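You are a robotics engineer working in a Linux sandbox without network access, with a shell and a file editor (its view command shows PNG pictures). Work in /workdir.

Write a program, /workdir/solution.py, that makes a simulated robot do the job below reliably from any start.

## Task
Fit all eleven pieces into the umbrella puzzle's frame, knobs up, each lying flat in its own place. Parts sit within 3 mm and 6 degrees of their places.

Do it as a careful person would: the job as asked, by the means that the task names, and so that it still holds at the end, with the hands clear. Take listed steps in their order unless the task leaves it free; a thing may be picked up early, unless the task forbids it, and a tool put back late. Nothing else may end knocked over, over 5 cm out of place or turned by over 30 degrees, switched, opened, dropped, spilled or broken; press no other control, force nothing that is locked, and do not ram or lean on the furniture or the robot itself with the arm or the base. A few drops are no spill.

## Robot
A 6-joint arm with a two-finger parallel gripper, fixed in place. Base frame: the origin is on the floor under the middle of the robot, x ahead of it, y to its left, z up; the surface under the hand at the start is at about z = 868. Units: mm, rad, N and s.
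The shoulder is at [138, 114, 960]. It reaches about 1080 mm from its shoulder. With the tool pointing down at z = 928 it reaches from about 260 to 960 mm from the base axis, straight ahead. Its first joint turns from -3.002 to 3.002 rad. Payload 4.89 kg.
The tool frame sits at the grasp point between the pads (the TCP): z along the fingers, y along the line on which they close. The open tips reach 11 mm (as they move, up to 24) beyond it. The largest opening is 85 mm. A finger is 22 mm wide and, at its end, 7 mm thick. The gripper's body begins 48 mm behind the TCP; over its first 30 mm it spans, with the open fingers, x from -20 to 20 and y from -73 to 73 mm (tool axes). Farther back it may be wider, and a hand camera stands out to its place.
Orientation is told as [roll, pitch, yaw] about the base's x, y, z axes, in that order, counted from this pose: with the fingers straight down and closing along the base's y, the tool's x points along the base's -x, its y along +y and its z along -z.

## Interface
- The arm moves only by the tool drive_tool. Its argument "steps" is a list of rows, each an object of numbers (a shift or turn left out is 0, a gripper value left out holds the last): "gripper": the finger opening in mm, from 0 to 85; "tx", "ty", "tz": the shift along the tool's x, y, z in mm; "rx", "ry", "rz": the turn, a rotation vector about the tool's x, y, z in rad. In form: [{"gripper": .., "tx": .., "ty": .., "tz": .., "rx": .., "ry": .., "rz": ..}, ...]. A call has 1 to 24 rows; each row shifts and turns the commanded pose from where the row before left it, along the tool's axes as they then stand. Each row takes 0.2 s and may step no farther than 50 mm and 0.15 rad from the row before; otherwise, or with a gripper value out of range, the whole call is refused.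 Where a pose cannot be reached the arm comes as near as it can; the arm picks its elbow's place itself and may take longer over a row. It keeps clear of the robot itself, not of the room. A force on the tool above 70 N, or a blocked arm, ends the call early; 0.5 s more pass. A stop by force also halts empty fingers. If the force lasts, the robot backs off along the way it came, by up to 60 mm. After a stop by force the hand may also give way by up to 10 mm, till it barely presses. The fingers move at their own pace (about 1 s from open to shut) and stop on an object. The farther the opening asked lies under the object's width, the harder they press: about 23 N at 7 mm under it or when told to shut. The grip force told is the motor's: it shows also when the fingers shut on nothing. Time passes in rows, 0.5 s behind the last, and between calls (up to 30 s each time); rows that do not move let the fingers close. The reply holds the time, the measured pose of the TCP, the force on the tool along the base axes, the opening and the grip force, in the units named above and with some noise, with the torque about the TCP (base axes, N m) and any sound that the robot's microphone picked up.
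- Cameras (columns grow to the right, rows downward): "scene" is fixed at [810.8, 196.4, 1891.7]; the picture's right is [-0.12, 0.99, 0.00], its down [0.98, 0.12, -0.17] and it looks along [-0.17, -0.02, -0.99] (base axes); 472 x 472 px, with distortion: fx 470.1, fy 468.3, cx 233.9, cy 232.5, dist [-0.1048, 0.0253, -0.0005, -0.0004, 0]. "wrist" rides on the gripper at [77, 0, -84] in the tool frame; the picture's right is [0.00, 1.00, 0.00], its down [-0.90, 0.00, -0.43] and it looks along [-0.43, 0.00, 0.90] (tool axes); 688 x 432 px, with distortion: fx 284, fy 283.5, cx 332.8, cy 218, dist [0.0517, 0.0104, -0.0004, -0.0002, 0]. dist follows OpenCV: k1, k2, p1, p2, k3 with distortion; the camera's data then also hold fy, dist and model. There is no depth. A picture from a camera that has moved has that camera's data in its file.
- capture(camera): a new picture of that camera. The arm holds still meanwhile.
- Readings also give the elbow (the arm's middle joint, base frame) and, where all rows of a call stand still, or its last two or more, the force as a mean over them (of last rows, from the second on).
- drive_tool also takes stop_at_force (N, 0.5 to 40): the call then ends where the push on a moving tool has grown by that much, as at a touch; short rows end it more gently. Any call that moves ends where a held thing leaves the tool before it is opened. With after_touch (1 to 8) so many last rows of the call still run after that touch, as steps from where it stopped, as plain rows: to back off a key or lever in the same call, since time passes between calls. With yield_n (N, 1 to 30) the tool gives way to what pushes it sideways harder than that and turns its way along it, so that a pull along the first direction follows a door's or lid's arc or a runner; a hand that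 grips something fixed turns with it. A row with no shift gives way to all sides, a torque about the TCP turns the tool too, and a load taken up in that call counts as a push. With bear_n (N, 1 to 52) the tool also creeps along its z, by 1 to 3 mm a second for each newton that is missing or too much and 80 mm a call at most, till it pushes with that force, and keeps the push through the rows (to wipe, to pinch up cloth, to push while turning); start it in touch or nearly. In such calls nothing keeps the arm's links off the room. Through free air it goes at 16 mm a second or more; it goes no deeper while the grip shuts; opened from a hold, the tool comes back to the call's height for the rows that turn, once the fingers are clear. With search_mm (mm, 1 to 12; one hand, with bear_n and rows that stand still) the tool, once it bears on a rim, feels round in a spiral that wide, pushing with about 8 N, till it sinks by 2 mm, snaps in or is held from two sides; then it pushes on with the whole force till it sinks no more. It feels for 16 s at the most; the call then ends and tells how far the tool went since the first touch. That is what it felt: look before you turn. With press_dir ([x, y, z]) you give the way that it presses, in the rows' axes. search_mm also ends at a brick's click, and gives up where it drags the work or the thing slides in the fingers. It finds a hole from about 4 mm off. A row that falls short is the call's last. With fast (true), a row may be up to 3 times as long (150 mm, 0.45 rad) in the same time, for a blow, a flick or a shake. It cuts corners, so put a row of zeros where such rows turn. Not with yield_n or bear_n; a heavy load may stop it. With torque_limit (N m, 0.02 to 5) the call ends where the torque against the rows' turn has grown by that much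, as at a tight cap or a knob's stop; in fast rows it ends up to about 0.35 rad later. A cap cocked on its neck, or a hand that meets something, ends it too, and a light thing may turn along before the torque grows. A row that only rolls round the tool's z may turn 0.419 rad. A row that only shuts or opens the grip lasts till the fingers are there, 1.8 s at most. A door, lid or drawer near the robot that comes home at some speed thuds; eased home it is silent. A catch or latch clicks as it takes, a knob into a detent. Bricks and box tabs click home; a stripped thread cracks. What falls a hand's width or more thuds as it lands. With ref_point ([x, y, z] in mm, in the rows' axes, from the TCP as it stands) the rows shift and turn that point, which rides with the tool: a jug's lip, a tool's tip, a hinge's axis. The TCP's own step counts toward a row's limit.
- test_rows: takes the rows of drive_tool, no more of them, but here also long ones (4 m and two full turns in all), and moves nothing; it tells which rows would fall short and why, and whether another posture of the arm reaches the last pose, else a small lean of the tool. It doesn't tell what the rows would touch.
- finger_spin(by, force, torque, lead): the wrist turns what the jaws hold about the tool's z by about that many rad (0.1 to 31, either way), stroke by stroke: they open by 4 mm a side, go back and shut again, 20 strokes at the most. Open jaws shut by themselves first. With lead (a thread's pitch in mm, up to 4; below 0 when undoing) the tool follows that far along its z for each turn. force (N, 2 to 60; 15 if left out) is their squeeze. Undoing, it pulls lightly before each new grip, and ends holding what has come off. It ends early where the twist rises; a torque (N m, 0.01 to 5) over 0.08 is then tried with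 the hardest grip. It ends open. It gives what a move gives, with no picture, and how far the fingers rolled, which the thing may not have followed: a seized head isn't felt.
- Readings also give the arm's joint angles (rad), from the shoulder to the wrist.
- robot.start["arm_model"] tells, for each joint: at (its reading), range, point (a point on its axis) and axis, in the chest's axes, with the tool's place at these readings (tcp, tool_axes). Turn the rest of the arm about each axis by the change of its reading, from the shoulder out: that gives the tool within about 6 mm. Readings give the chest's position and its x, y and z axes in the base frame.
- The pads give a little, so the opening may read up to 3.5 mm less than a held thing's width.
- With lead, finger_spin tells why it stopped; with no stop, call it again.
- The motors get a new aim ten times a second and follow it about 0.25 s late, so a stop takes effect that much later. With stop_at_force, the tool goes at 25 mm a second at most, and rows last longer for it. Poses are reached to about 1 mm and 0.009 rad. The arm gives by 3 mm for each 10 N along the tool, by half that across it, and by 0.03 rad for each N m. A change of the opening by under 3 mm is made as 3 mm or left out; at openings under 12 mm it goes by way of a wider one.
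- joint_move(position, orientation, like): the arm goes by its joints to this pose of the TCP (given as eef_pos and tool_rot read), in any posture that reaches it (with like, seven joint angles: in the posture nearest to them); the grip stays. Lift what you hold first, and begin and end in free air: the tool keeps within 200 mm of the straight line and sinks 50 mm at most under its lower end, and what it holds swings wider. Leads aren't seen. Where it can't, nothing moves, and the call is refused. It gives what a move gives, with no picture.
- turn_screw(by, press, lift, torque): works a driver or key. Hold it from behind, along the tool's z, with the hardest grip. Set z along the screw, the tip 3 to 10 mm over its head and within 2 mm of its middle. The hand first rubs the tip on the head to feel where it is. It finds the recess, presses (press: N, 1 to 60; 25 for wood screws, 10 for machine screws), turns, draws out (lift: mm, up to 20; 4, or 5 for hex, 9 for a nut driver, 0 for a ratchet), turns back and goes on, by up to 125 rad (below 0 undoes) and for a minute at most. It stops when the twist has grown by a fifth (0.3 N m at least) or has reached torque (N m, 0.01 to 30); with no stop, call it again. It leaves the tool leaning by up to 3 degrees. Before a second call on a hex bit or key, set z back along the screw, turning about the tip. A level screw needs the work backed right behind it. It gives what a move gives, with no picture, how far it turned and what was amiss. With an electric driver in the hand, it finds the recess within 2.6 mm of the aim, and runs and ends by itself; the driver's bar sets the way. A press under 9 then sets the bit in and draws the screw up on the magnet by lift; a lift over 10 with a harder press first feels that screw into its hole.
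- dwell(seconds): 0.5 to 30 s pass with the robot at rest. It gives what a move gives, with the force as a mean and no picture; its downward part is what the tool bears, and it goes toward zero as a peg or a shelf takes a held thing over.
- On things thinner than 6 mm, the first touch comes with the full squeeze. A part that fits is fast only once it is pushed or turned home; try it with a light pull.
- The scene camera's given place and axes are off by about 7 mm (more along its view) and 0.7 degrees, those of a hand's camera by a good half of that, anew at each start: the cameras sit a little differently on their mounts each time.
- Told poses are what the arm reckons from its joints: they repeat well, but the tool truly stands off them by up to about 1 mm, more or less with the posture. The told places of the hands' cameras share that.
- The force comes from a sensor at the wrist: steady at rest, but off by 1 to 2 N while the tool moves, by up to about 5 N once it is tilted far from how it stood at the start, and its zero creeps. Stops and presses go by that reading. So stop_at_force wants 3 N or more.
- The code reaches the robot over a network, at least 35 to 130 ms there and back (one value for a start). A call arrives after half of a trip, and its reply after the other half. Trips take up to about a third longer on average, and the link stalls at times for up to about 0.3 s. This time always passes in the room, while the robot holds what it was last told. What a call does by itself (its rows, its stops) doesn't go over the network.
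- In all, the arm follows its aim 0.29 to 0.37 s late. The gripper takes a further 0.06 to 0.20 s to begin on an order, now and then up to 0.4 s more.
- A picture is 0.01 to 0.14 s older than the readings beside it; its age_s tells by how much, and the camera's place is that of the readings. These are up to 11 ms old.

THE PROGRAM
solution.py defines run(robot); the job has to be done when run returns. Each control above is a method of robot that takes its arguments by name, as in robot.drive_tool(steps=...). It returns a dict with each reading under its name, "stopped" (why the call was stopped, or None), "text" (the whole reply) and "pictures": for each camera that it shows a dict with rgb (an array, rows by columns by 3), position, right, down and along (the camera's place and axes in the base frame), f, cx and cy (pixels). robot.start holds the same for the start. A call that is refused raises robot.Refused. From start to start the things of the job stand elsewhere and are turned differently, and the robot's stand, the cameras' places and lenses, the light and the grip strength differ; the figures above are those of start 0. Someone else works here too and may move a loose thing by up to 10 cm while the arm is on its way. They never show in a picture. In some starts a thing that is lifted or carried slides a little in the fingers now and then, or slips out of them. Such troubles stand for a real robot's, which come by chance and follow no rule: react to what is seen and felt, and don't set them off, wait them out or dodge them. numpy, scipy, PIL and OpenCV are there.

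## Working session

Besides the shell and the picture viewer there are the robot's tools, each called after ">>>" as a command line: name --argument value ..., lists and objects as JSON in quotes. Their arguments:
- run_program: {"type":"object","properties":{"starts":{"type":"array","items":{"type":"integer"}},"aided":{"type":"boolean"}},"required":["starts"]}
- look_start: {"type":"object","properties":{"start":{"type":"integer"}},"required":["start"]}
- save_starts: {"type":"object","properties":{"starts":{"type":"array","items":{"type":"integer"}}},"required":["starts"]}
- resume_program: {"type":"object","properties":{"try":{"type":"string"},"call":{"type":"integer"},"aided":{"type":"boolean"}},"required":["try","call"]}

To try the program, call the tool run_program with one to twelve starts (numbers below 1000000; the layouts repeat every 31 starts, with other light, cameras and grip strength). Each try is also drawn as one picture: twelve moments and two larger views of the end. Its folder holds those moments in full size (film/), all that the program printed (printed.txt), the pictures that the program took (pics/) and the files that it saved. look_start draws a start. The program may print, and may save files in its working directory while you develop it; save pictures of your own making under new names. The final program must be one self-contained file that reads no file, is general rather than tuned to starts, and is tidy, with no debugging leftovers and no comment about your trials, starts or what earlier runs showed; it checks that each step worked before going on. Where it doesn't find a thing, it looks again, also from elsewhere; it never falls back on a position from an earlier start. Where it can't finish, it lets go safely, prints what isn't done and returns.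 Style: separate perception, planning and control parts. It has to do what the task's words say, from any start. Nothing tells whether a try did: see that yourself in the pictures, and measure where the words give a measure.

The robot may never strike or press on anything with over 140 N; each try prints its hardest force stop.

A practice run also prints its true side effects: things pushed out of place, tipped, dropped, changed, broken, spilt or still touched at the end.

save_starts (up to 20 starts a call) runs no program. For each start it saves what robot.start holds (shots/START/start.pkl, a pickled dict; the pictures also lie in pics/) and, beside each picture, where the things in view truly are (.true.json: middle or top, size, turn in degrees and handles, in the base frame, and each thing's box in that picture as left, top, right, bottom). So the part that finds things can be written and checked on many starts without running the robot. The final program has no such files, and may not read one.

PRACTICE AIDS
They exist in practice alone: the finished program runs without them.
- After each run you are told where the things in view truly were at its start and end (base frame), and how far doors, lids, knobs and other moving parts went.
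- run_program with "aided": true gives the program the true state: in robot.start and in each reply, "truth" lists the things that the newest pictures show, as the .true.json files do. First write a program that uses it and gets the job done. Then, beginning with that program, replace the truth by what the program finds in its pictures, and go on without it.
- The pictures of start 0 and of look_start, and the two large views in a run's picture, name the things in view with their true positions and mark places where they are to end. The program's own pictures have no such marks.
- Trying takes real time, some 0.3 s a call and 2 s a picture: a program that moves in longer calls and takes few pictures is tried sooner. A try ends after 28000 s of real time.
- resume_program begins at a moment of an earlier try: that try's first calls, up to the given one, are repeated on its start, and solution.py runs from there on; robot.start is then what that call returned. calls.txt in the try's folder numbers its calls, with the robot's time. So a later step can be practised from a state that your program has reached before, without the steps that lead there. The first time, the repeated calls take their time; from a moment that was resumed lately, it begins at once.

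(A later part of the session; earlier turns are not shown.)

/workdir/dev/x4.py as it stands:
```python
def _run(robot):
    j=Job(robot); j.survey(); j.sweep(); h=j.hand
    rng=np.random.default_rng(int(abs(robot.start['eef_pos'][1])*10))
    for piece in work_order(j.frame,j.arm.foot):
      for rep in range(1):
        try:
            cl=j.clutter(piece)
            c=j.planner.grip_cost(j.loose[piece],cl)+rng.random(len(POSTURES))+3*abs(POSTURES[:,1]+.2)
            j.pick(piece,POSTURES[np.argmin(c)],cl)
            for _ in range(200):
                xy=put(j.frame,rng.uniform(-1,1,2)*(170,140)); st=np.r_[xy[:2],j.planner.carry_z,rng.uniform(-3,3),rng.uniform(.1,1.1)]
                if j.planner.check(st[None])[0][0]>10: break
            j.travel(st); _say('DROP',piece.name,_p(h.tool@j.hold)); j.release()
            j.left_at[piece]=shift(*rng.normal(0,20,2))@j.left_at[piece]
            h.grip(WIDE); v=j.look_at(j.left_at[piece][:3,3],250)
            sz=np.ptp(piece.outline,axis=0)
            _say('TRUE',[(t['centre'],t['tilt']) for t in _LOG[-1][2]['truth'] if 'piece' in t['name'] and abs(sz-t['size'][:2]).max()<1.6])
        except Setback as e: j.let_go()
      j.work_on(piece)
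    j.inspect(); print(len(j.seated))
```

```bash
cd /workdir/dev; wc -l a_head.py b_see.py c_plan.py d_ctl.py e_job.py z_dbg.py x4.py; cat a_head.py
```

```text
  208 a_head.py
  499 b_see.py
  423 c_plan.py
  116 d_ctl.py
  449 e_job.py
   63 z_dbg.py
   20 x4.py
 1778 total
"""Fit the eleven knobbed pieces of the umbrella puzzle into its frame.

Parts of this file: geometry, the puzzle's drawing, perception, planning, control, the job.
Poses are 4 x 4 matrices in the base frame; lengths are in mm and angles in rad. The pose of
a piece is that of its top face at the foot of its knob, the frame's that of its top's middle.
"""
import contextlib
import itertools
from collections import namedtuple

import cv2
import numpy as np
from scipy import ndimage, optimize, special
from scipy.spatial import Delaunay, cKDTree
from scipy.spatial.transform import Rotation


# ================================================================== geometry

def shift(x=0.0, y=0.0, z=0.0):
    pose = np.eye(4)
    pose[:3, 3] = x, y, z
    return pose


def turn(x=0.0, y=0.0, z=0.0):
    pose = np.eye(4)
    pose[:3, :3] = cv2.Rodrigues(np.array([x, y, z], float))[0]
    return pose


def nudge(six):
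    """A shift and a rotation vector as one pose."""
    return shift(*six[:3]) @ turn(*six[3:])


def offset(a, b):
    """The shift and rotation vector that lead from pose a to pose b, in a's axes."""
    d = np.linalg.inv(a) @ b
    return np.r_[d[:3, 3], Rotation.from_matrix(d[:3, :3]).as_rotvec()]


def flat(x, y, z, yaw):
    return shift(x, y, z) @ turn(z=yaw)


def yaw_of(pose):
    return float(np.arctan2(pose[1, 0] - pose[0, 1], pose[0, 0] + pose[1, 1]))


def tilt_of(pose):
    return float(np.arccos(np.clip(pose[2, 2], -1, 1)))


def levelled(pose, z):
    return flat(pose[0, 3], pose[1, 3], z, yaw_of(pose))


def apart(a, b):
    """The level distance between two poses."""
    return float(np.linalg.norm(a[:2, 3] - b[:2, 3]))


def put(pose, points, z=0.0):
    """Points given in a pose's axes, in its parent's; 2-D points lie at height z."""
    points = np.asarray(points, float)
    if points.shape[-1] == 2:
        return points @ pose[:3, :2].T + (pose[:3, 3] + z * pose[:3, 2])
    return points @ pose[:3, :3].T + pose[:3, 3]


def unit(vectors):
    return vectors / (np.linalg.norm(vectors, axis=-1, keepdims=True) + 1e-12)


def rectangle(half_x, half_y):
    return np.array([(-1, -1), (1, -1), (1, 1), (-1, 1)], float) * (half_x, half_y)


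def circle(radius, count=16):
    angles = np.linspace(0, 2 * np.pi, count, endpoint=False)
    return radius * np.stack([np.cos(angles), np.sin(angles)], 1)


def within(polygon, points):
    return np.array([cv2.pointPolygonTest(np.float32(polygon), (float(x), float(y)), False) > 0
                     for x, y in points])


def trace(polygon, step):
    """Points along an anticlockwise polygon, and the outward normals there."""
    points, normals = [], []
    for a, b in zip(polygon, np.roll(polygon, -1, 0)):
        count = int(round(np.linalg.norm(b - a) / step))
        along = unit(b - a)
        points += [a + (b - a) * (i + 0.5) / count for i in range(count)]
        normals += [(along[1], -along[0])] * count
    return np.array(points), np.array(normals)


# ================================================================== the puzzle's drawing

TABLE_Z = 868.0                 # nominal; measured anew with the hand camera
TABLE_DEPTH = 580.0             # from its front edge to the wall
FRAME_HEIGHT = 15.0
FRAME_HALF = (120.0, 95.0)
THICKNESS = 6.0                 # of a piece; also the depth of the pockets
PLAY = 0.65                     # between a piece and its pocket's wall
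KNOB_RADIUS = 6.0
KNOB_HEIGHT = 19.0
BOX_HEIGHT = 240.0              # the cardboard box that stands beside the work
BOX_RIM = (183.0, 139.0)        # its half sizes at the rim
BOX_FLAPS = (204.0, 159.0)      # and over the hanging flaps


class Piece:
    """A piece: its pocket, its knob's seat in the frame, its outline round the knob, and its
    palest and deepest tints (log red/green and log blue/green, less those of the table)."""

    def __init__(self, name, pocket, seat, tints, outline):
        self.name, self.pocket = name, pocket
        self.seat = shift(*seat)
        self.tints = np.array(tints)
        self.outline = np.array(outline)
        self.points, self.normals = trace(self.outline, 1.2)
        self.radius = float(np.linalg.norm(self.outline, axis=1).max())
        inner = self.points - 2.5 * self.normals
        roomy = cKDTree(self.points).query(inner)[0] > 2.2
        self.border = inner[roomy & (np.linalg.norm(inner, axis=1) > KNOB_RADIUS + 1)]
        grid = self.radius * np.mgrid[-1:1:20j, -1:1:20j].reshape(2, -1).T
        self.dots = grid[within(self.outline, grid)]


CLOUDY = ((-0.19, 0.37), (-0.27, 0.47))
BLUE = ((-0.45, 0.72), (-0.8, 0.89))
PIECES = [
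    Piece("red panel", "canopy", (-83.07, 42.37), ((0.42, 0.38), (0.8, 0.27)), [
        (34.11, 37.49), (22.06, 33.89), (15.44, 30.89), (3.32, 23.18), (-7.52, 12.99),
        (-11.94, 7.33), (-18.79, -5.02), (-23.08, -18.49), (-24.55, -31.34), (-21.64, -29.53),
        (-16.37, -27.31), (-10.46, -26.54), (-4.34, -27.36), (0.89, -29.51), (3.70, -31.82),
        (10.13, 4.33), (22.58, 25.92), (35.51, 32.33)]),
    Piece("orange panel", "canopy", (-58.82, 39.99), ((0.21, 0.05), (0.32, -0.42)), [
        (11.57, 33.98), (-1.06, 27.66), (-13.46, 6.17), (-19.45, -28.51), (-18.86, -28.93),
        (-10.67, -24.91), (-4.59, -24.15), (1.33, -24.94), (10.41, -29.40), (12.58, 6.65),
        (16.88, 28.08), (14.54, 29.65)]),
    Piece("yellow panel", "canopy", (-32.07, 37.97), ((-0.05, -0.27), (-0.03, -0.9)), [
        (-13.48, 8.04), (-15.49, -27.27), (-14.62, -27.88), (-11.35, -25.23), (-5.85, -22.96),
        (0.03, -22.15), (5.93, -22.94), (11.53, -25.27), (14.61, -27.85), (15.57, -27.24),
        (13.44, 8.15), (9.30, 29.43), (6.51, 27.90), (-0.03, 26.59), (-6.61, 27.91),
        (-9.26, 29.52)]),
    Piece("green panel", "canopy", (-5.22, 39.99), ((-0.5, -0.04), (-0.67, -0.36)), [
        (-14.59, 29.70), (-16.87, 28.10), (-12.54, 6.38), (-10.39, -29.37), (-1.41, -24.97),
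        (4.62, -24.12), (10.69, -24.93), (18.91, -29.10), (19.50, -28.63), (13.41, 6.20),
        (1.17, 27.62), (-11.54, 33.96)]),
    Piece("purple panel", "canopy", (19.03, 42.37), ((0.04, 0.78), (0.21, 1.03)), [
        (-35.52, 32.37), (-22.56, 25.94), (-10.16, 4.25), (-3.68, -31.71), (-0.80, -29.47),
        (4.53, -27.28), (10.48, -26.50), (16.35, -27.29), (21.65, -29.49), (24.69, -32.02),
        (24.10, -25.21), (21.25, -11.63), (15.65, 1.33), (7.48, 13.06), (-3.31, 23.21),
        (-15.48, 30.90), (-22.11, 33.92), (-34.11, 37.49)]),
    Piece("handle", "handle", (-32.00, -42.30), ((0.21, 0.55), (0.38, 0.63)), [
        (-0.11, 47.33), (-3.61, 46.40), (-6.10, 43.87), (-7.09, 40.35), (-7.13, -14.98),
        (-8.77, -21.01), (-12.79, -24.95), (-18.06, -26.37), (-23.36, -24.95), (-27.09, -21.18),
        (-30.05, -11.69), (-34.02, -8.89), (-37.92, -8.94), (-40.99, -10.72), (-42.78, -13.87),
        (-42.86, -17.39), (-40.56, -26.12), (-38.70, -29.57), (-32.08, -36.18), (-28.70, -38.13),
        (-20.39, -40.38), (-19.27, -40.53), (-16.12, -40.50), (-7.41, -38.17), (-4.23, -36.42),
        (2.53, -29.74), (4.38, -26.53), (7.07, -15.56), (7.02, 40.14), (6.10, 43.67),
        (3.48, 46.40)]),
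    Piece("white cloud", "cloud", (37.89, -56.46), CLOUDY, [
        (9.08, 30.08), (0.85, 28.42), (-6.15, 23.74), (-8.87, 20.49), (-10.89, 16.71),
        (-12.33, 11.01), (-17.24, 10.76), (-20.28, 9.80), (-25.68, 6.19), (-27.80, 3.61),
        (-30.21, -2.37), (-30.21, -8.71), (-29.30, -11.83), (-25.71, -17.22), (-23.18, -19.33),
        (-17.18, -21.84), (22.90, -22.17), (27.63, -5.68), (17.66, 6.36), (21.64, 26.17),
        (13.33, 29.63)]),
    Piece("grey cloud", "cloud", (79.74, -57.70), CLOUDY, [
        (-23.29, 7.76), (-13.38, -4.32), (-18.06, -20.85), (12.10, -20.93), (17.46, -19.80),
        (19.64, -18.63), (23.54, -14.71), (24.79, -12.29), (25.74, -7.12), (24.75, -2.04),
        (23.58, 0.17), (19.75, 3.97), (17.40, 5.25), (12.88, 6.23), (11.39, 12.71), (9.72, 15.95),
        (4.55, 21.11), (1.27, 22.86), (-5.91, 24.30), (-9.52, 23.88), (-15.00, 21.84),
        (-19.63, 26.76)]),
    Piece("large raindrop", "large", (87.43, 45.71), BLUE, [
        (4.41, 28.11), (-14.75, 4.20), (-17.54, -1.75), (-17.80, -8.27), (-15.63, -14.32),
        (-11.29, -19.06), (-5.46, -21.85), (1.09, -22.17), (7.08, -19.97), (11.90, -15.62),
        (14.64, -9.76), (14.99, -3.27), (8.58, 31.31), (7.12, 31.77)]),
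    Piece("medium raindrop", "medium", (73.85, -5.85), BLUE, [
        (-5.65, -10.18), (-1.68, -13.37), (2.93, -14.78), (7.72, -14.26), (12.05, -11.91),
        (14.91, -8.51), (15.66, -6.72), (16.62, -3.27), (16.10, 1.53), (13.82, 5.78),
        (10.19, 8.77), (5.89, 10.30), (4.00, 10.56), (-21.27, 12.03), (-21.94, 10.81)]),
    Piece("small raindrop", "small", (-86.38, -30.55), BLUE, [
        (-8.16, 4.35), (-10.76, 0.70), (-11.67, -3.11), (-11.02, -7.00), (-9.05, -10.25),
        (-5.91, -12.56), (-2.09, -13.57), (1.75, -13.00), (5.11, -11.02), (7.39, -7.90),
        (8.43, -4.51), (8.65, 0.08), (8.84, 17.38), (7.62, 17.97)]),
]


def frame_edges():
    """The edges of the frame's top: points, normals off the wood, and the piece at each."""
    points, normals = trace(rectangle(*FRAME_HALF), 2.4)
    straight = (np.abs(points) < np.array(FRAME_HALF) - 9).any(1)
    parts = [(points[straight], normals[straight], np.full(straight.sum(), -1))]
    for index, piece in enumerate(PIECES):
        rim = piece.points + piece.seat[:2, 3] + PLAY * piece.normals
        others = np.vstack([p.points + p.seat[:2, 3] for p in PIECES if p is not piece])
        wall = np.flatnonzero(cKDTree(others).query(rim)[0] > 2)[::2]
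        parts.append((rim[wall], -piece.normals[wall], np.full(len(wall), index)))
    return [np.concatenate(column) for column in zip(*parts)]


FRAME_POINTS, FRAME_NORMALS, FRAME_OWNER = frame_edges()
```

```bash
cd /workdir/dev; cat b_see.py
```

```text
# ================================================================== perception

Fit = namedtuple("Fit", "pose support seen")   # shares of the outline: on an edge, in view
Edges = namedtuple("Edges", "pixels normals weights visible")

NO_FIT = Fit(None, 0.0, 0.0)
GAMMA = 2.2
ON_A_PLANE = (20, 20, 0.3, 0.003, 0.003, 0.5)  # how far a fit may stray: shifts, turns
IN_PLACE = (2, 2, 0.05, 0.001, 0.001, 0.1)
ANY_HEIGHT = (4, 4, 1.5, 0.001, 0.001, 0.1)
ANY_WAY = (20, 20, 10, 0.15, 0.15, 0.5)


def merit_of(fit):
    return fit.support * min(1.0, fit.seen / 0.6)


def finger_blocks(opening):
    """Convex blocks, as corner points in the tool's axes, that cover the fingers' image."""
    gap = opening / 2
    back = float(np.interp(opening, [12, 24, 40, 60, 85], [0, 0.1, 1.7, 5.2, 12.7]))
    blocks = [[(-0.4, 6.4, 20), (-0.4, 6.4, -14)],          # inner side, outer side, z
              [(2, 9.6, 10.8), (2, 11.8, 6), (1.5, 11.8, -15), (1.5, 14, -20)],
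              [(1.5, 30, -19.5), (1.5, 36, -26), (1.5, 62, -62)],
              [(-gap, 50, -50), (-gap, 50, -70)]]
    return [np.array([(x, side * (gap + y), z - back) for inner, outer, z in block
                      for x in (-11, 11) for y in (inner, outer)])
            for side in (-1, 1) for block in blocks]


def chroma(rgb):
    logs = np.log(np.maximum(rgb, 0) + 8.0)
    return np.stack([logs[..., 0] - logs[..., 1], logs[..., 2] - logs[..., 1]], -1)


def sample(image, pixels, method=cv2.INTER_LINEAR):
    grid = np.float32(pixels).reshape(len(pixels), -1, 2)
    found = cv2.remap(image, grid, None, method, None, cv2.BORDER_REPLICATE)
    return found.reshape(pixels.shape[:-1] + image.shape[2:])


def camera_pose(picture):
    pose = shift(*picture["position"])
    axes = np.array([picture["right"], picture["down"], picture["along"]], float).T
    pose[:3, :3] = Rotation.from_matrix(axes).as_matrix()
    return pose


class View:
    """A picture, its camera, the table's chroma in it, and a mask of what the fingers leave
    free."""

    def __init__(self, picture, mount=np.eye(4), tool=None, opening=None, wood=None):
        self.image = cv2.GaussianBlur(np.asarray(picture["rgb"], np.float32), (0, 0), 0.6)
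        self.told = camera_pose(picture)
        self.focal = np.array([picture["f"], picture.get("fy", picture["f"])], float)
        self.centre = np.array([picture["cx"], picture["cy"]], float)
        self.dist = np.asarray(picture.get("dist", np.zeros(5)), float)
        self.tool, self.opening, self.wood = tool, opening, wood
        self.remount(mount)

    def remount(self, mount):
        """Take account of how the camera sits off its told place."""
        self.pose = self.told @ mount
        self.free = np.zeros(self.image.shape[:2], np.uint8)
        self.free[2:-2, 2:-2] = 1
        if self.tool is not None:
            for block in finger_blocks(self.opening):
                self.cover(self.free, put(self.tool, block))

    def pin(self, seen, known):
        """Move the camera so that a thing seen at one pose falls on its known one."""
        self.pose = known @ np.linalg.inv(seen) @ self.pose

    def project(self, points, pose=None):
        pose = self.pose if pose is None else pose
        local = (points - pose[:3, 3]) @ pose[:3, :3]
        depth = np.maximum(local[..., 2], 0.25 * np.hypot(local[..., 0], local[..., 1]) + 1e-6)
        x, y = local[..., 0] / depth, local[..., 1] / depth
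        k1, k2, p1, p2, k3 = self.dist
        r2 = x * x + y * y
        near = np.minimum(r2, 2.5)
        gain = 1 + near * (k1 + near * (k2 + near * k3))
        bent = np.stack([x * gain + 2 * p1 * x * y + p2 * (r2 + 2 * x * x),
                         y * gain + 2 * p2 * x * y + p1 * (r2 + 2 * y * y)], -1)
        return bent * self.focal + self.centre

    def cover(self, mask, points, convex=True):
        """Blank out in a mask what a body with these corners hides."""
        pixels = np.round(self.project(points)).astype(np.int32)
        pixels = cv2.convexHull(pixels) if convex else pixels
        cv2.fillPoly(mask, [pixels], 0)
        cv2.polylines(mask, [pixels], True, 0, 2)

    def without(self, knobs=(), bodies=()):
        """The free mask less the knobs at some poses and some (piece, pose) bodies."""
        mask = self.free.copy()
        ring = circle(KNOB_RADIUS)
        for pose in knobs:
            self.cover(mask, np.vstack([put(pose, 0.8 * ring), put(pose, ring, KNOB_HEIGHT)]))
        for piece, pose in bodies:
            for z in (0, -THICKNESS / 2, -THICKNESS):
                self.cover(mask, put(pose, piece.outline, z), convex=False)
        return mask

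    def colours(self, pixels):
        return sample(self.image, pixels, cv2.INTER_CUBIC)

    def paint(self, piece, rgb):
        """From 0 to 1: how like a piece's paint some colours are. An overexposed channel may
        be brighter than it reads, and the far scene camera shows paints paler."""
        gains = ((1, 1, 1), (1.15, 1, 1), (1.3, 1, 1), (1.6, 1.25, 1))
        vividness = 1.2 if self.tool is None else 1.0
        tints = [chroma(np.where(rgb > 248, rgb * gain, rgb)) - self.wood for gain in gains]
        return tint_match(piece, vividness * np.array(tints)).max(0)

    def shows(self, pixels, mask=None):
        return sample(self.free if mask is None else mask, pixels, cv2.INTER_NEAREST) > 0


class Chart:
    """A view redrawn to scale on a square of a level plane: columns along x, rows along y."""

    def __init__(self, view, middle, half, z, step, mask=None):
        ticks = np.arange(-half, half + step / 2, step)
        self.view, self.z, self.step = view, z, step
        self.xy = np.stack(np.meshgrid(ticks + middle[0], ticks + middle[1]), -1)
        pixels = view.project(put(np.eye(4), self.xy, z))
        self.image, self.valid = view.colours(pixels), view.shows(pixels, mask)

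    def edge_field(self, blur):
        """Edges as complex numbers: their sharpness (0 to 1) at twice their normals' angle."""
        logs = np.log(np.maximum(self.image, 0) + 20)
        slope = cv2.Sobel(logs, cv2.CV_32F, 1, 0) + 1j * cv2.Sobel(logs, cv2.CV_32F, 0, 1)
        field = (slope ** 2).mean(2) * ndimage.binary_erosion(self.valid, iterations=2)
        return ndimage.gaussian_filter(field / (np.abs(field) + 0.25 ** 2), blur)

    def edge_match(self, field, points, normals, yaw):
        """How well an outline, turned by yaw, lies on edges with its middle at each cell."""
        rotation = turn(z=yaw)[:2, :2]
        cells = np.round(points @ rotation.T / self.step).astype(int)
        size = np.abs(cells).max()
        kernel = np.zeros((2 * size + 1, 2 * size + 1), complex)
        doubled = (normals @ rotation.T @ (1, 1j)) ** 2 / len(points)
        np.add.at(kernel, (cells[:, 1] + size, cells[:, 0] + size), doubled)
        return correlate(field.real, kernel.real) + correlate(field.imag, kernel.imag)

    def peak(self, score):
        cell = np.unravel_index(np.argmax(score), score.shape)
        return float(score[cell]), *self.xy[cell]


def correlate(image, kernel):
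    return cv2.filter2D(np.float32(image), -1, np.float32(kernel),
                        borderType=cv2.BORDER_CONSTANT)


class EdgeModel:
    """The light across an edge: a face, perhaps a dark seam, and what lies beyond, blurred."""
    TICKS = np.arange(-5, 5.1, 2 / 3)
    PLACES = np.arange(-3.5, 1.6, 0.25)
    SEAMS = (0, 0.25, 0.5, 0.8, 1.2, 1.7, 2.3, 3, 4, 5)
    BLURS = (0.7, 0.8, 0.9, 1.0, 1.15, 1.35)

    def __init__(self):
        blur, place, seam, tick = np.meshgrid(self.BLURS, self.PLACES, self.SEAMS, self.TICKS,
                                              indexing="ij")
        self.taper = np.exp(-0.5 * (self.TICKS[:, None] / 4) ** 2)
        parts = special.ndtr(np.stack([(place - tick) / blur, (tick - place - seam) / blur], -1))
        self.bases = np.float32(np.moveaxis(np.linalg.qr(parts * self.taper)[0], (3, 4), (0, 1)))

    def face_ends(self, view, pixels, across):
        """How far beyond some pixels near an edge the face ends."""
        light = np.maximum(view.colours(pixels[:, None] + self.TICKS[:, None] * across[:, None]), 1)
        light = (light / light.mean((1, 2), keepdims=True)) ** GAMMA
        light = np.float32(light * self.taper)
        explained = np.square(np.tensordot(light, self.bases, (1, 0))).sum((1, 2)).max(3)
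        misfit = np.square(light).sum((1, 2))[:, None, None] - explained + 1e-3
        misfit = misfit[:, np.argmin(np.log(misfit.min(2)).sum(0))]      # at the likeliest blur
        likely = (misfit.min(1, keepdims=True) / misfit) ** 6
        return likely @ self.PLACES / likely.sum(1)


EDGE_MODEL = EdgeModel()


def find_edges(view, points, normals, pose, reach, mask, face=None):
    """Seek the edge of a face within reach (pixels) of each point of its outline. The face
    has the given colour, or, with none given, is brighter than what lies beside it."""
    pixels = view.project(put(pose, points))
    along = unit(view.project(put(pose, points + normals[:, ::-1] * (-0.1, 0.1))) - pixels)
    across = along[:, ::-1] * (-1, 1)
    step, margin = 0.5, 4
    ticks = np.arange(-reach - margin * step, reach + (margin + 0.5) * step, step)
    profile = np.maximum(view.colours(pixels[:, None] + ticks[:, None] * across[:, None]), 0)
    level = profile.mean((1, 2), keepdims=True) + 1
    light = level * (profile / level) ** GAMMA / GAMMA
    slope = ndimage.gaussian_filter1d(light, 0.9, axis=1, order=1, mode="nearest") / step
    inside = profile[:, :-2 * margin]
    if face is None:
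        strength, likeness = np.maximum(-slope.mean(2), 0), 1.0
    else:
        strength = np.sqrt((slope ** 2).mean(2))
        spread = 0.1 + 0.2 * np.linalg.norm(chroma(face))
        likeness = np.exp(-((chroma(inside) - chroma(face)) ** 2).sum(2) / (2 * spread ** 2)
                          - 2 * np.log((inside.mean(2) + 8) / (face.mean() + 8)) ** 2)
    before, here, after = (strength[:, margin + d:len(ticks) - margin + d] for d in (-1, 0, 1))
    contrast = here / (inside.mean(2) + 25)
    merit = (here > before) * (here >= after) * likeness * contrast ** 2 / (contrast ** 2 + 0.002)
    ticks = ticks[margin:-margin]
    best = np.arange(len(points)), np.argmax(merit * np.exp(-0.25 * (ticks / reach) ** 2), 1)
    visible = view.shows(pixels + 1.5 * across, mask) & view.shows(pixels - 1.5 * across, mask)
    found = visible & (merit[best] > 0.12)
    pixels = pixels + ticks[best[1], None] * across
    if reach < 3 and found.any():
        beyond = EDGE_MODEL.face_ends(view, pixels[found], across[found])
        pixels[found] += beyond[:, None] * across[found]
    return Edges(pixels, across, found * merit[best], visible)


def edge_errors(view, points, pose, edges, camera=None):
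    return ((view.project(put(pose, points), camera) - edges.pixels) * edges.normals).sum(1)


def robust_solve(errors, weights, values, spread, scale, rounds=3):
    """Gauss-Newton steps on pixel errors, with values expected within spread of zero."""
    probes = np.diag(np.minimum(np.asarray(spread, float) * 1e-2, 1e-3))
    prior = 1 / np.asarray(spread, float) ** 2
    for _ in range(rounds):
        now = errors(values)
        slopes = np.stack([(errors(values + p) - now) / p.sum() for p in probes], 1)
        weighted = slopes.T * (2 * weights / (1 + (now / scale) ** 2) ** 2)
        values = values - np.linalg.solve(weighted @ slopes + np.diag(prior),
                                          weighted @ now + prior * values)
    return values


def fit_outline(sights, points, normals, guess, spread, reaches, trust=1.0):
    """Draw an outline on to the edges in some (view, mask, face colour) sights, seeking them
    ever nearer by."""
    def errors(v):
        return np.concatenate([edge_errors(view, points, guess @ nudge(v), found)
                               for (view, _, _), found in zip(sights, edges)])

    values = np.zeros(6)
    for reach in reaches:
        edges = [find_edges(view, points, normals, guess @ nudge(values), reach, mask, face)
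                 for view, mask, face in sights]
        weights = np.concatenate([found.weights * trust for found in edges])
        values = robust_solve(errors, weights, values, spread, 0.6 * reach)
    good = (weights > 0) & (np.abs(errors(values)) < 0.45 * reaches[-1])
    visible = np.concatenate([found.visible for found in edges])
    return Fit(guess @ nudge(values), good.sum() / max(visible.sum(), 1), visible.mean())


def fit_frame(view, guess, reaches=(5, 2.5, 2), seated=(), loose=(), spread=ON_A_PLANE):
    """The frame's pose, with some pieces in it and some (piece, pose) pairs above it."""
    knobs = [guess @ piece.seat for piece in seated] + [pose for _, pose in loose]
    trust = np.where(np.isin(FRAME_OWNER, [PIECES.index(p) for p in seated]), 0.1, 1.0)
    return fit_outline([(view, view.without(knobs, loose), None)], FRAME_POINTS, FRAME_NORMALS,
                       guess, spread, reaches, trust)


def find_frame(view, middle, half, z, seated=(), loose=()):
    """Search a square for the frame, turned any way."""
    chart = Chart(view, middle, half, z, 3.0)
    field = chart.edge_field(1.0)
    peaks = sorted((*chart.peak(chart.edge_match(field, FRAME_POINTS, FRAME_NORMALS, yaw)), yaw)
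                   for yaw in np.radians(np.arange(0, 360, 3)))
    fits = [fit_frame(view, flat(x, y, z, yaw), (6, 3, 2), seated, loose,
                      (20, 20, 4, 0.01, 0.01, 0.5)) for _, x, y, yaw in peaks[-5:]]
    return max(fits, key=lambda fit: fit.support * min(fit.seen, 0.4))


def calibrate(views, guesses, frame):
    """From views of the frame all round: how the hand camera sits, the frame's pose, and the
    error left in pixels. The arm may stand a little off its told pose in each view."""
    spread = np.r_[4, 4, 4, 0.01, 0.01, 0.01, 30, 30, 3, 0.2,
                   np.tile(np.repeat((0.4, 0.0008), 3), len(views))]
    values = np.zeros(len(spread))

    def frame_at(v):
        return frame @ flat(*v[6:10])

    def errors(v):
        return np.concatenate([
            edge_errors(view, FRAME_POINTS, frame_at(v), found, view.told @ nudge(v[:6] + own))
            for view, found, own in zip(views, edges, v[10:].reshape(-1, 6))])

    edges = [find_edges(view, FRAME_POINTS, FRAME_NORMALS, guess, 2, view.free)
             for view, guess in zip(views, guesses)]
    weights = 8 * np.concatenate([found.weights for found in edges])
    for scale in (100, 5, 1):
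        values = robust_solve(errors, weights, values, spread, scale)
    return nudge(values[:6]), frame_at(values), np.median(np.abs(errors(values)[weights > 0]))


def table_chroma(views, frame):
    """The chroma of the table round the frame, against which tints are judged."""
    ring = np.vstack([trace(rectangle(*np.add(FRAME_HALF, gap)), 5)[0] for gap in (30, 50, 70)])
    samples = []
    for view in views:
        pixels = view.project(put(frame, ring, -FRAME_HEIGHT))
        samples.append(chroma(view.colours(pixels))[view.shows(pixels)])
    return np.median(np.vstack(samples), 0)


def wood_match(rgb, wood):
    """From 0 to 1: how like the table's wood some colours are."""
    return np.exp(-((chroma(rgb) - wood) ** 2).sum(-1) / (2 * 0.12 ** 2))


def tint_match(piece, tints):
    """From 0 to 1: how like the piece's paint some tints are."""
    pale, deep = piece.tints
    depth = np.clip((tints - pale) @ (deep - pale) / np.sum((deep - pale) ** 2), 0, 1)
    nearest = pale + depth[..., None] * (deep - pale)
    leeway = 0.05 + 0.22 * np.linalg.norm(nearest, axis=-1)
    return np.clip(1.6 * (1 - np.linalg.norm(tints - nearest, axis=-1) / leeway), 0, 1)


def fit_piece(views, piece, guess, reaches=(4, 2.5, 2), spread=ON_A_PLANE, knobs=()):
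    """A piece's pose near a guess, with other knobs in the way; no support where its paint
    does not show there."""
    sights = []
    for view in views:
        mask = view.without([guess, *knobs])
        pixels = view.project(put(guess, piece.border))
        colours = view.colours(pixels)[view.shows(pixels, mask)]
        painted = view.paint(piece, colours) > 0.2
        if painted.sum() < max(3, 0.25 * len(colours)):
            return Fit(guess, 0.0, 0.0)
        sights.append((view, mask, np.median(colours[painted], 0)))
    return fit_outline(sights, piece.points, piece.normals, guess, spread, reaches)


def stencil(piece, yaw, step):
    """A kernel that adds up a turned piece's face and takes off a band round it."""
    fine = 4
    size = int((piece.radius + 8) / step)
    canvas = np.zeros(((2 * size + 1) * fine,) * 2, np.uint8)
    middle = len(canvas) // 2
    corners = np.int32(np.round(put(turn(z=yaw), piece.outline)[:, :2] * fine / step + middle))
    face = cv2.fillPoly(canvas.copy(), [corners], 1)
    band = cv2.polylines(canvas, [corners], True, 1, int(10 * fine / step)) > face
    cv2.circle(face, (middle, middle), int(KNOB_RADIUS * fine / step), 0, -1)
    kernel = face / face.sum() - band / band.sum()
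    return cv2.resize(kernel, (2 * size + 1,) * 2, interpolation=cv2.INTER_AREA) * fine ** 2


def sightings(charts, piece, count, any_yaw=False):
    """Yield the likeliest poses of a piece on charts of one square, by paint and shape."""
    chart = charts[0]
    paint = np.mean([c.view.paint(piece, c.image) * c.valid for c in charts], 0)
    if paint.sum() * chart.step ** 2 < 30:
        return
    yaws = np.radians(np.arange(0, 360, 10))
    scores = np.stack([correlate(paint, stencil(piece, yaw, chart.step)) for yaw in yaws])
    near, turns = (int(45 / chart.step), 18) if any_yaw else (int(8 / chart.step), 2)
    for _ in range(count):
        k, row, column = np.unravel_index(np.argmax(scores), scores.shape)
        if scores[k, row, column] < 0.2:
            return
        scores[np.arange(k - turns, k + turns + 1) % len(yaws),
               max(row - near, 0):row + near + 1, max(column - near, 0):column + near + 1] = 0
        yield flat(*chart.xy[row, column], chart.z, yaws[k])


def find_piece(view, chart, piece):
    """The best fit of a piece that lies knob up anywhere in a chart's plane."""
    best = NO_FIT
    for guess in sightings([chart], piece, 8):
        fit = fit_piece([view], piece, guess, (5, 3))
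        fit = fit_piece([view], piece, levelled(fit.pose, chart.z), (2.5, 2))
        best = max(best, fit, key=merit_of)
        if merit_of(best) > 0.93:
            break
    return best


def locate_piece(views, piece, near, table_z, knobs):
    """From two views, the best fit of a piece near a pose, at any height and maybe tilted."""
    def guesses():
        yield near
        for height in np.arange(THICKNESS, 32, 5):
            charts = [Chart(view, near[:2, 3], 75, table_z + height, 1.5) for view in views]
            yield from sightings(charts, piece, 3)

    best = NO_FIT
    for guess in guesses():
        fit = fit_piece(views, piece, guess, (5, 3), ANY_WAY, knobs)
        fit = fit_piece(views, piece, fit.pose, (2.5, 2), ANY_WAY, knobs)
        best = max(best, fit, key=merit_of)
        if merit_of(best) > 0.88:
            break
    return best


def face_cover(view, paint, piece, rotations, places):
    """For many poses, how much of the face that is turned to the camera shows paint and how
    much is bare, given an image that is 1 on paint, -1 off it and 0 where nothing is seen."""
    eyes = np.einsum("ni,nij->nj", view.pose[:3, 3] - places, rotations)
    from_below = eyes[:, 2:] < 0
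    origins = places - THICKNESS * from_below * rotations[:, :, 2]
    dots = np.einsum("nij,pj->npi", rotations[:, :, :2], piece.dots) + origins[:, None]
    shadows = -KNOB_HEIGHT * eyes[:, :2] / np.maximum(eyes[:, 2:], 1)
    along = np.clip(shadows @ piece.dots.T / np.sum(shadows ** 2, 1, keepdims=True), 0, 1)
    off_knob = np.linalg.norm(piece.dots - along[..., None] * shadows[:, None], axis=2)
    sizes = np.abs(eyes[:, 2:]) / np.linalg.norm(eyes, axis=1, keepdims=True) ** 3
    values = sample(paint, view.project(dots)) * sizes * (from_below | (off_knob > KNOB_RADIUS))
    return np.array([np.maximum(values, 0).sum(1), np.maximum(-values, 0).sum(1)])


def locate_fallen(views, piece, near, table_z, others):
    """From views all round, the fit of a piece that may lie any way up near a place. Both
    its faces are painted; a swarm of poses closes in on the one that covers most paint."""
    paints = [np.float32((2 * view.paint(piece, view.image) - 1)
                         * view.without([pose for _, pose in others], lookalikes(piece, others)))
              for view in views]
    grid = np.moveaxis(np.mgrid[-105:106:3, -105:106:3, 3:45:3], 0, -1) + (*near[:2], table_z)
    votes = sum(np.sqrt(sample(ndimage.gaussian_filter(np.maximum(paint, 0), piece.radius / 3),
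                               view.project(grid))) for view, paint in zip(views, paints))
    random = np.random.default_rng(0)
    middles = random.choice(grid.reshape(-1, 3)[np.argsort(votes, axis=None)[-40:]], 6000)
    turns = Rotation.from_quat(random.normal(size=(len(middles), 4)))
    centre = np.r_[piece.dots.mean(0), -THICKNESS / 2]
    for scatter, kept in zip(np.geomspace(2.5, 0.3, 12), np.geomspace(200, 10, 12).astype(int)):
        rotations, places = turns.as_matrix(), middles - turns.apply(centre)
        painted, bare = sum(face_cover(view, paint, piece, rotations, places)
                            for view, paint in zip(views, paints))
        knob_free = places[:, 2] + KNOB_HEIGHT * rotations[:, 2, 2] > table_z - 2
        ranks = np.argsort(np.where(knob_free, bare - painted, np.inf))
        parents = np.resize(ranks[:kept], 1500)
        steps = random.normal(0, scatter, (len(parents), 6))
        steps[:kept] = 0
        middles = middles[parents] + steps[:, :3]
        turns = Rotation.from_rotvec(steps[:, 3:] / 15) * turns[parents]
    best = ranks[0]
    pose = shift(*places[best])
    pose[:3, :3] = rotations[best]
    return Fit(pose, painted[best] / (painted[best] + bare[best] + 1e-12), 1.0)


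def find_box(views, middle, table_z):
    """The fit of the box's rim, sought round a place."""
    points, normals = trace(rectangle(*BOX_RIM), 4.0)
    top = table_z + BOX_HEIGHT
    charts = [Chart(view, middle, 520, top, 4.0) for view in views]
    field = sum(chart.edge_field(1.0) for chart in charts)
    field = field - ndimage.gaussian_filter(field, 6)
    peaks = sorted((*charts[0].peak(charts[0].edge_match(field, points, normals, yaw)), yaw)
                   for yaw in np.radians(np.arange(0, 180, 1.5)))
    sights = [(view, view.free, None) for view in views]
    return max((fit_outline(sights, points, -normals, flat(x, y, top, yaw),
                            (20, 20, 5, 0.01, 0.01, 0.1), (5, 4, 4))
                for _, x, y, yaw in peaks[-5:]), key=merit_of)


def find_table_edge(view, frame):
    """Where the table's wood ends along a straight line behind the frame: a pose on that line
    whose x axis points off the table."""
    wood = table_chroma([view], frame)
    out, along = np.meshgrid(np.arange(90.0, 700, 3), np.arange(-300.0, 301, 6))
    options = []
    for yaw in np.arctan2(frame[1, 3], frame[0, 3]) + np.radians(np.arange(-70, 71)):
        axes = flat(frame[0, 3], frame[1, 3], frame[2, 3] - FRAME_HEIGHT, yaw)
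        pixels = view.project(put(axes, np.stack([out, along], -1)))
        wooden = wood_match(view.colours(pixels), wood)
        drop = ((wooden[:, :-6] - wooden[:, 6:]) * view.shows(pixels)[:, 6:]).mean(0)
        drop = ndimage.gaussian_filter1d(drop, 1.5)
        options.append((drop.max(), axes @ shift(out[0, np.argmax(drop) + 3])))
    return max(options, key=lambda option: option[0])[1]


def lookalikes(piece, others):
    """Those of some (piece, pose) pairs that have a piece's paint."""
    return [(other, pose) for other, pose in others if tint_match(piece, other.tints).any()]


def is_mirage(piece, pose, others):
    """Whether a piece's outline was fitted to the face of a larger piece, as a small raindrop's
    may be to a large one's tip."""
    for other, there in others:
        x, y, z = offset(there, pose)[:3]
        if other.radius > piece.radius and abs(z) < 3 and within(other.outline, [(x, y)])[0]:
            return True
    return False


def lies_in_seat(piece, pose):
    """Whether a pose, in the frame's axes, is that of a piece lying flat in its own place."""
    return (apart(pose, piece.seat) < 2 and abs(yaw_of(pose)) < 0.09
            and np.abs(put(pose, piece.outline)[:, 2]).max() < 2)


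def settled(piece, pose, table_z):
    """A measured pose, made exactly level where it is that of a piece flat on the table."""
    level = levelled(pose, table_z + THICKNESS)
    return level if np.abs(put(pose, piece.outline)[:, 2] - level[2, 3]).max() < 2 else pose
```

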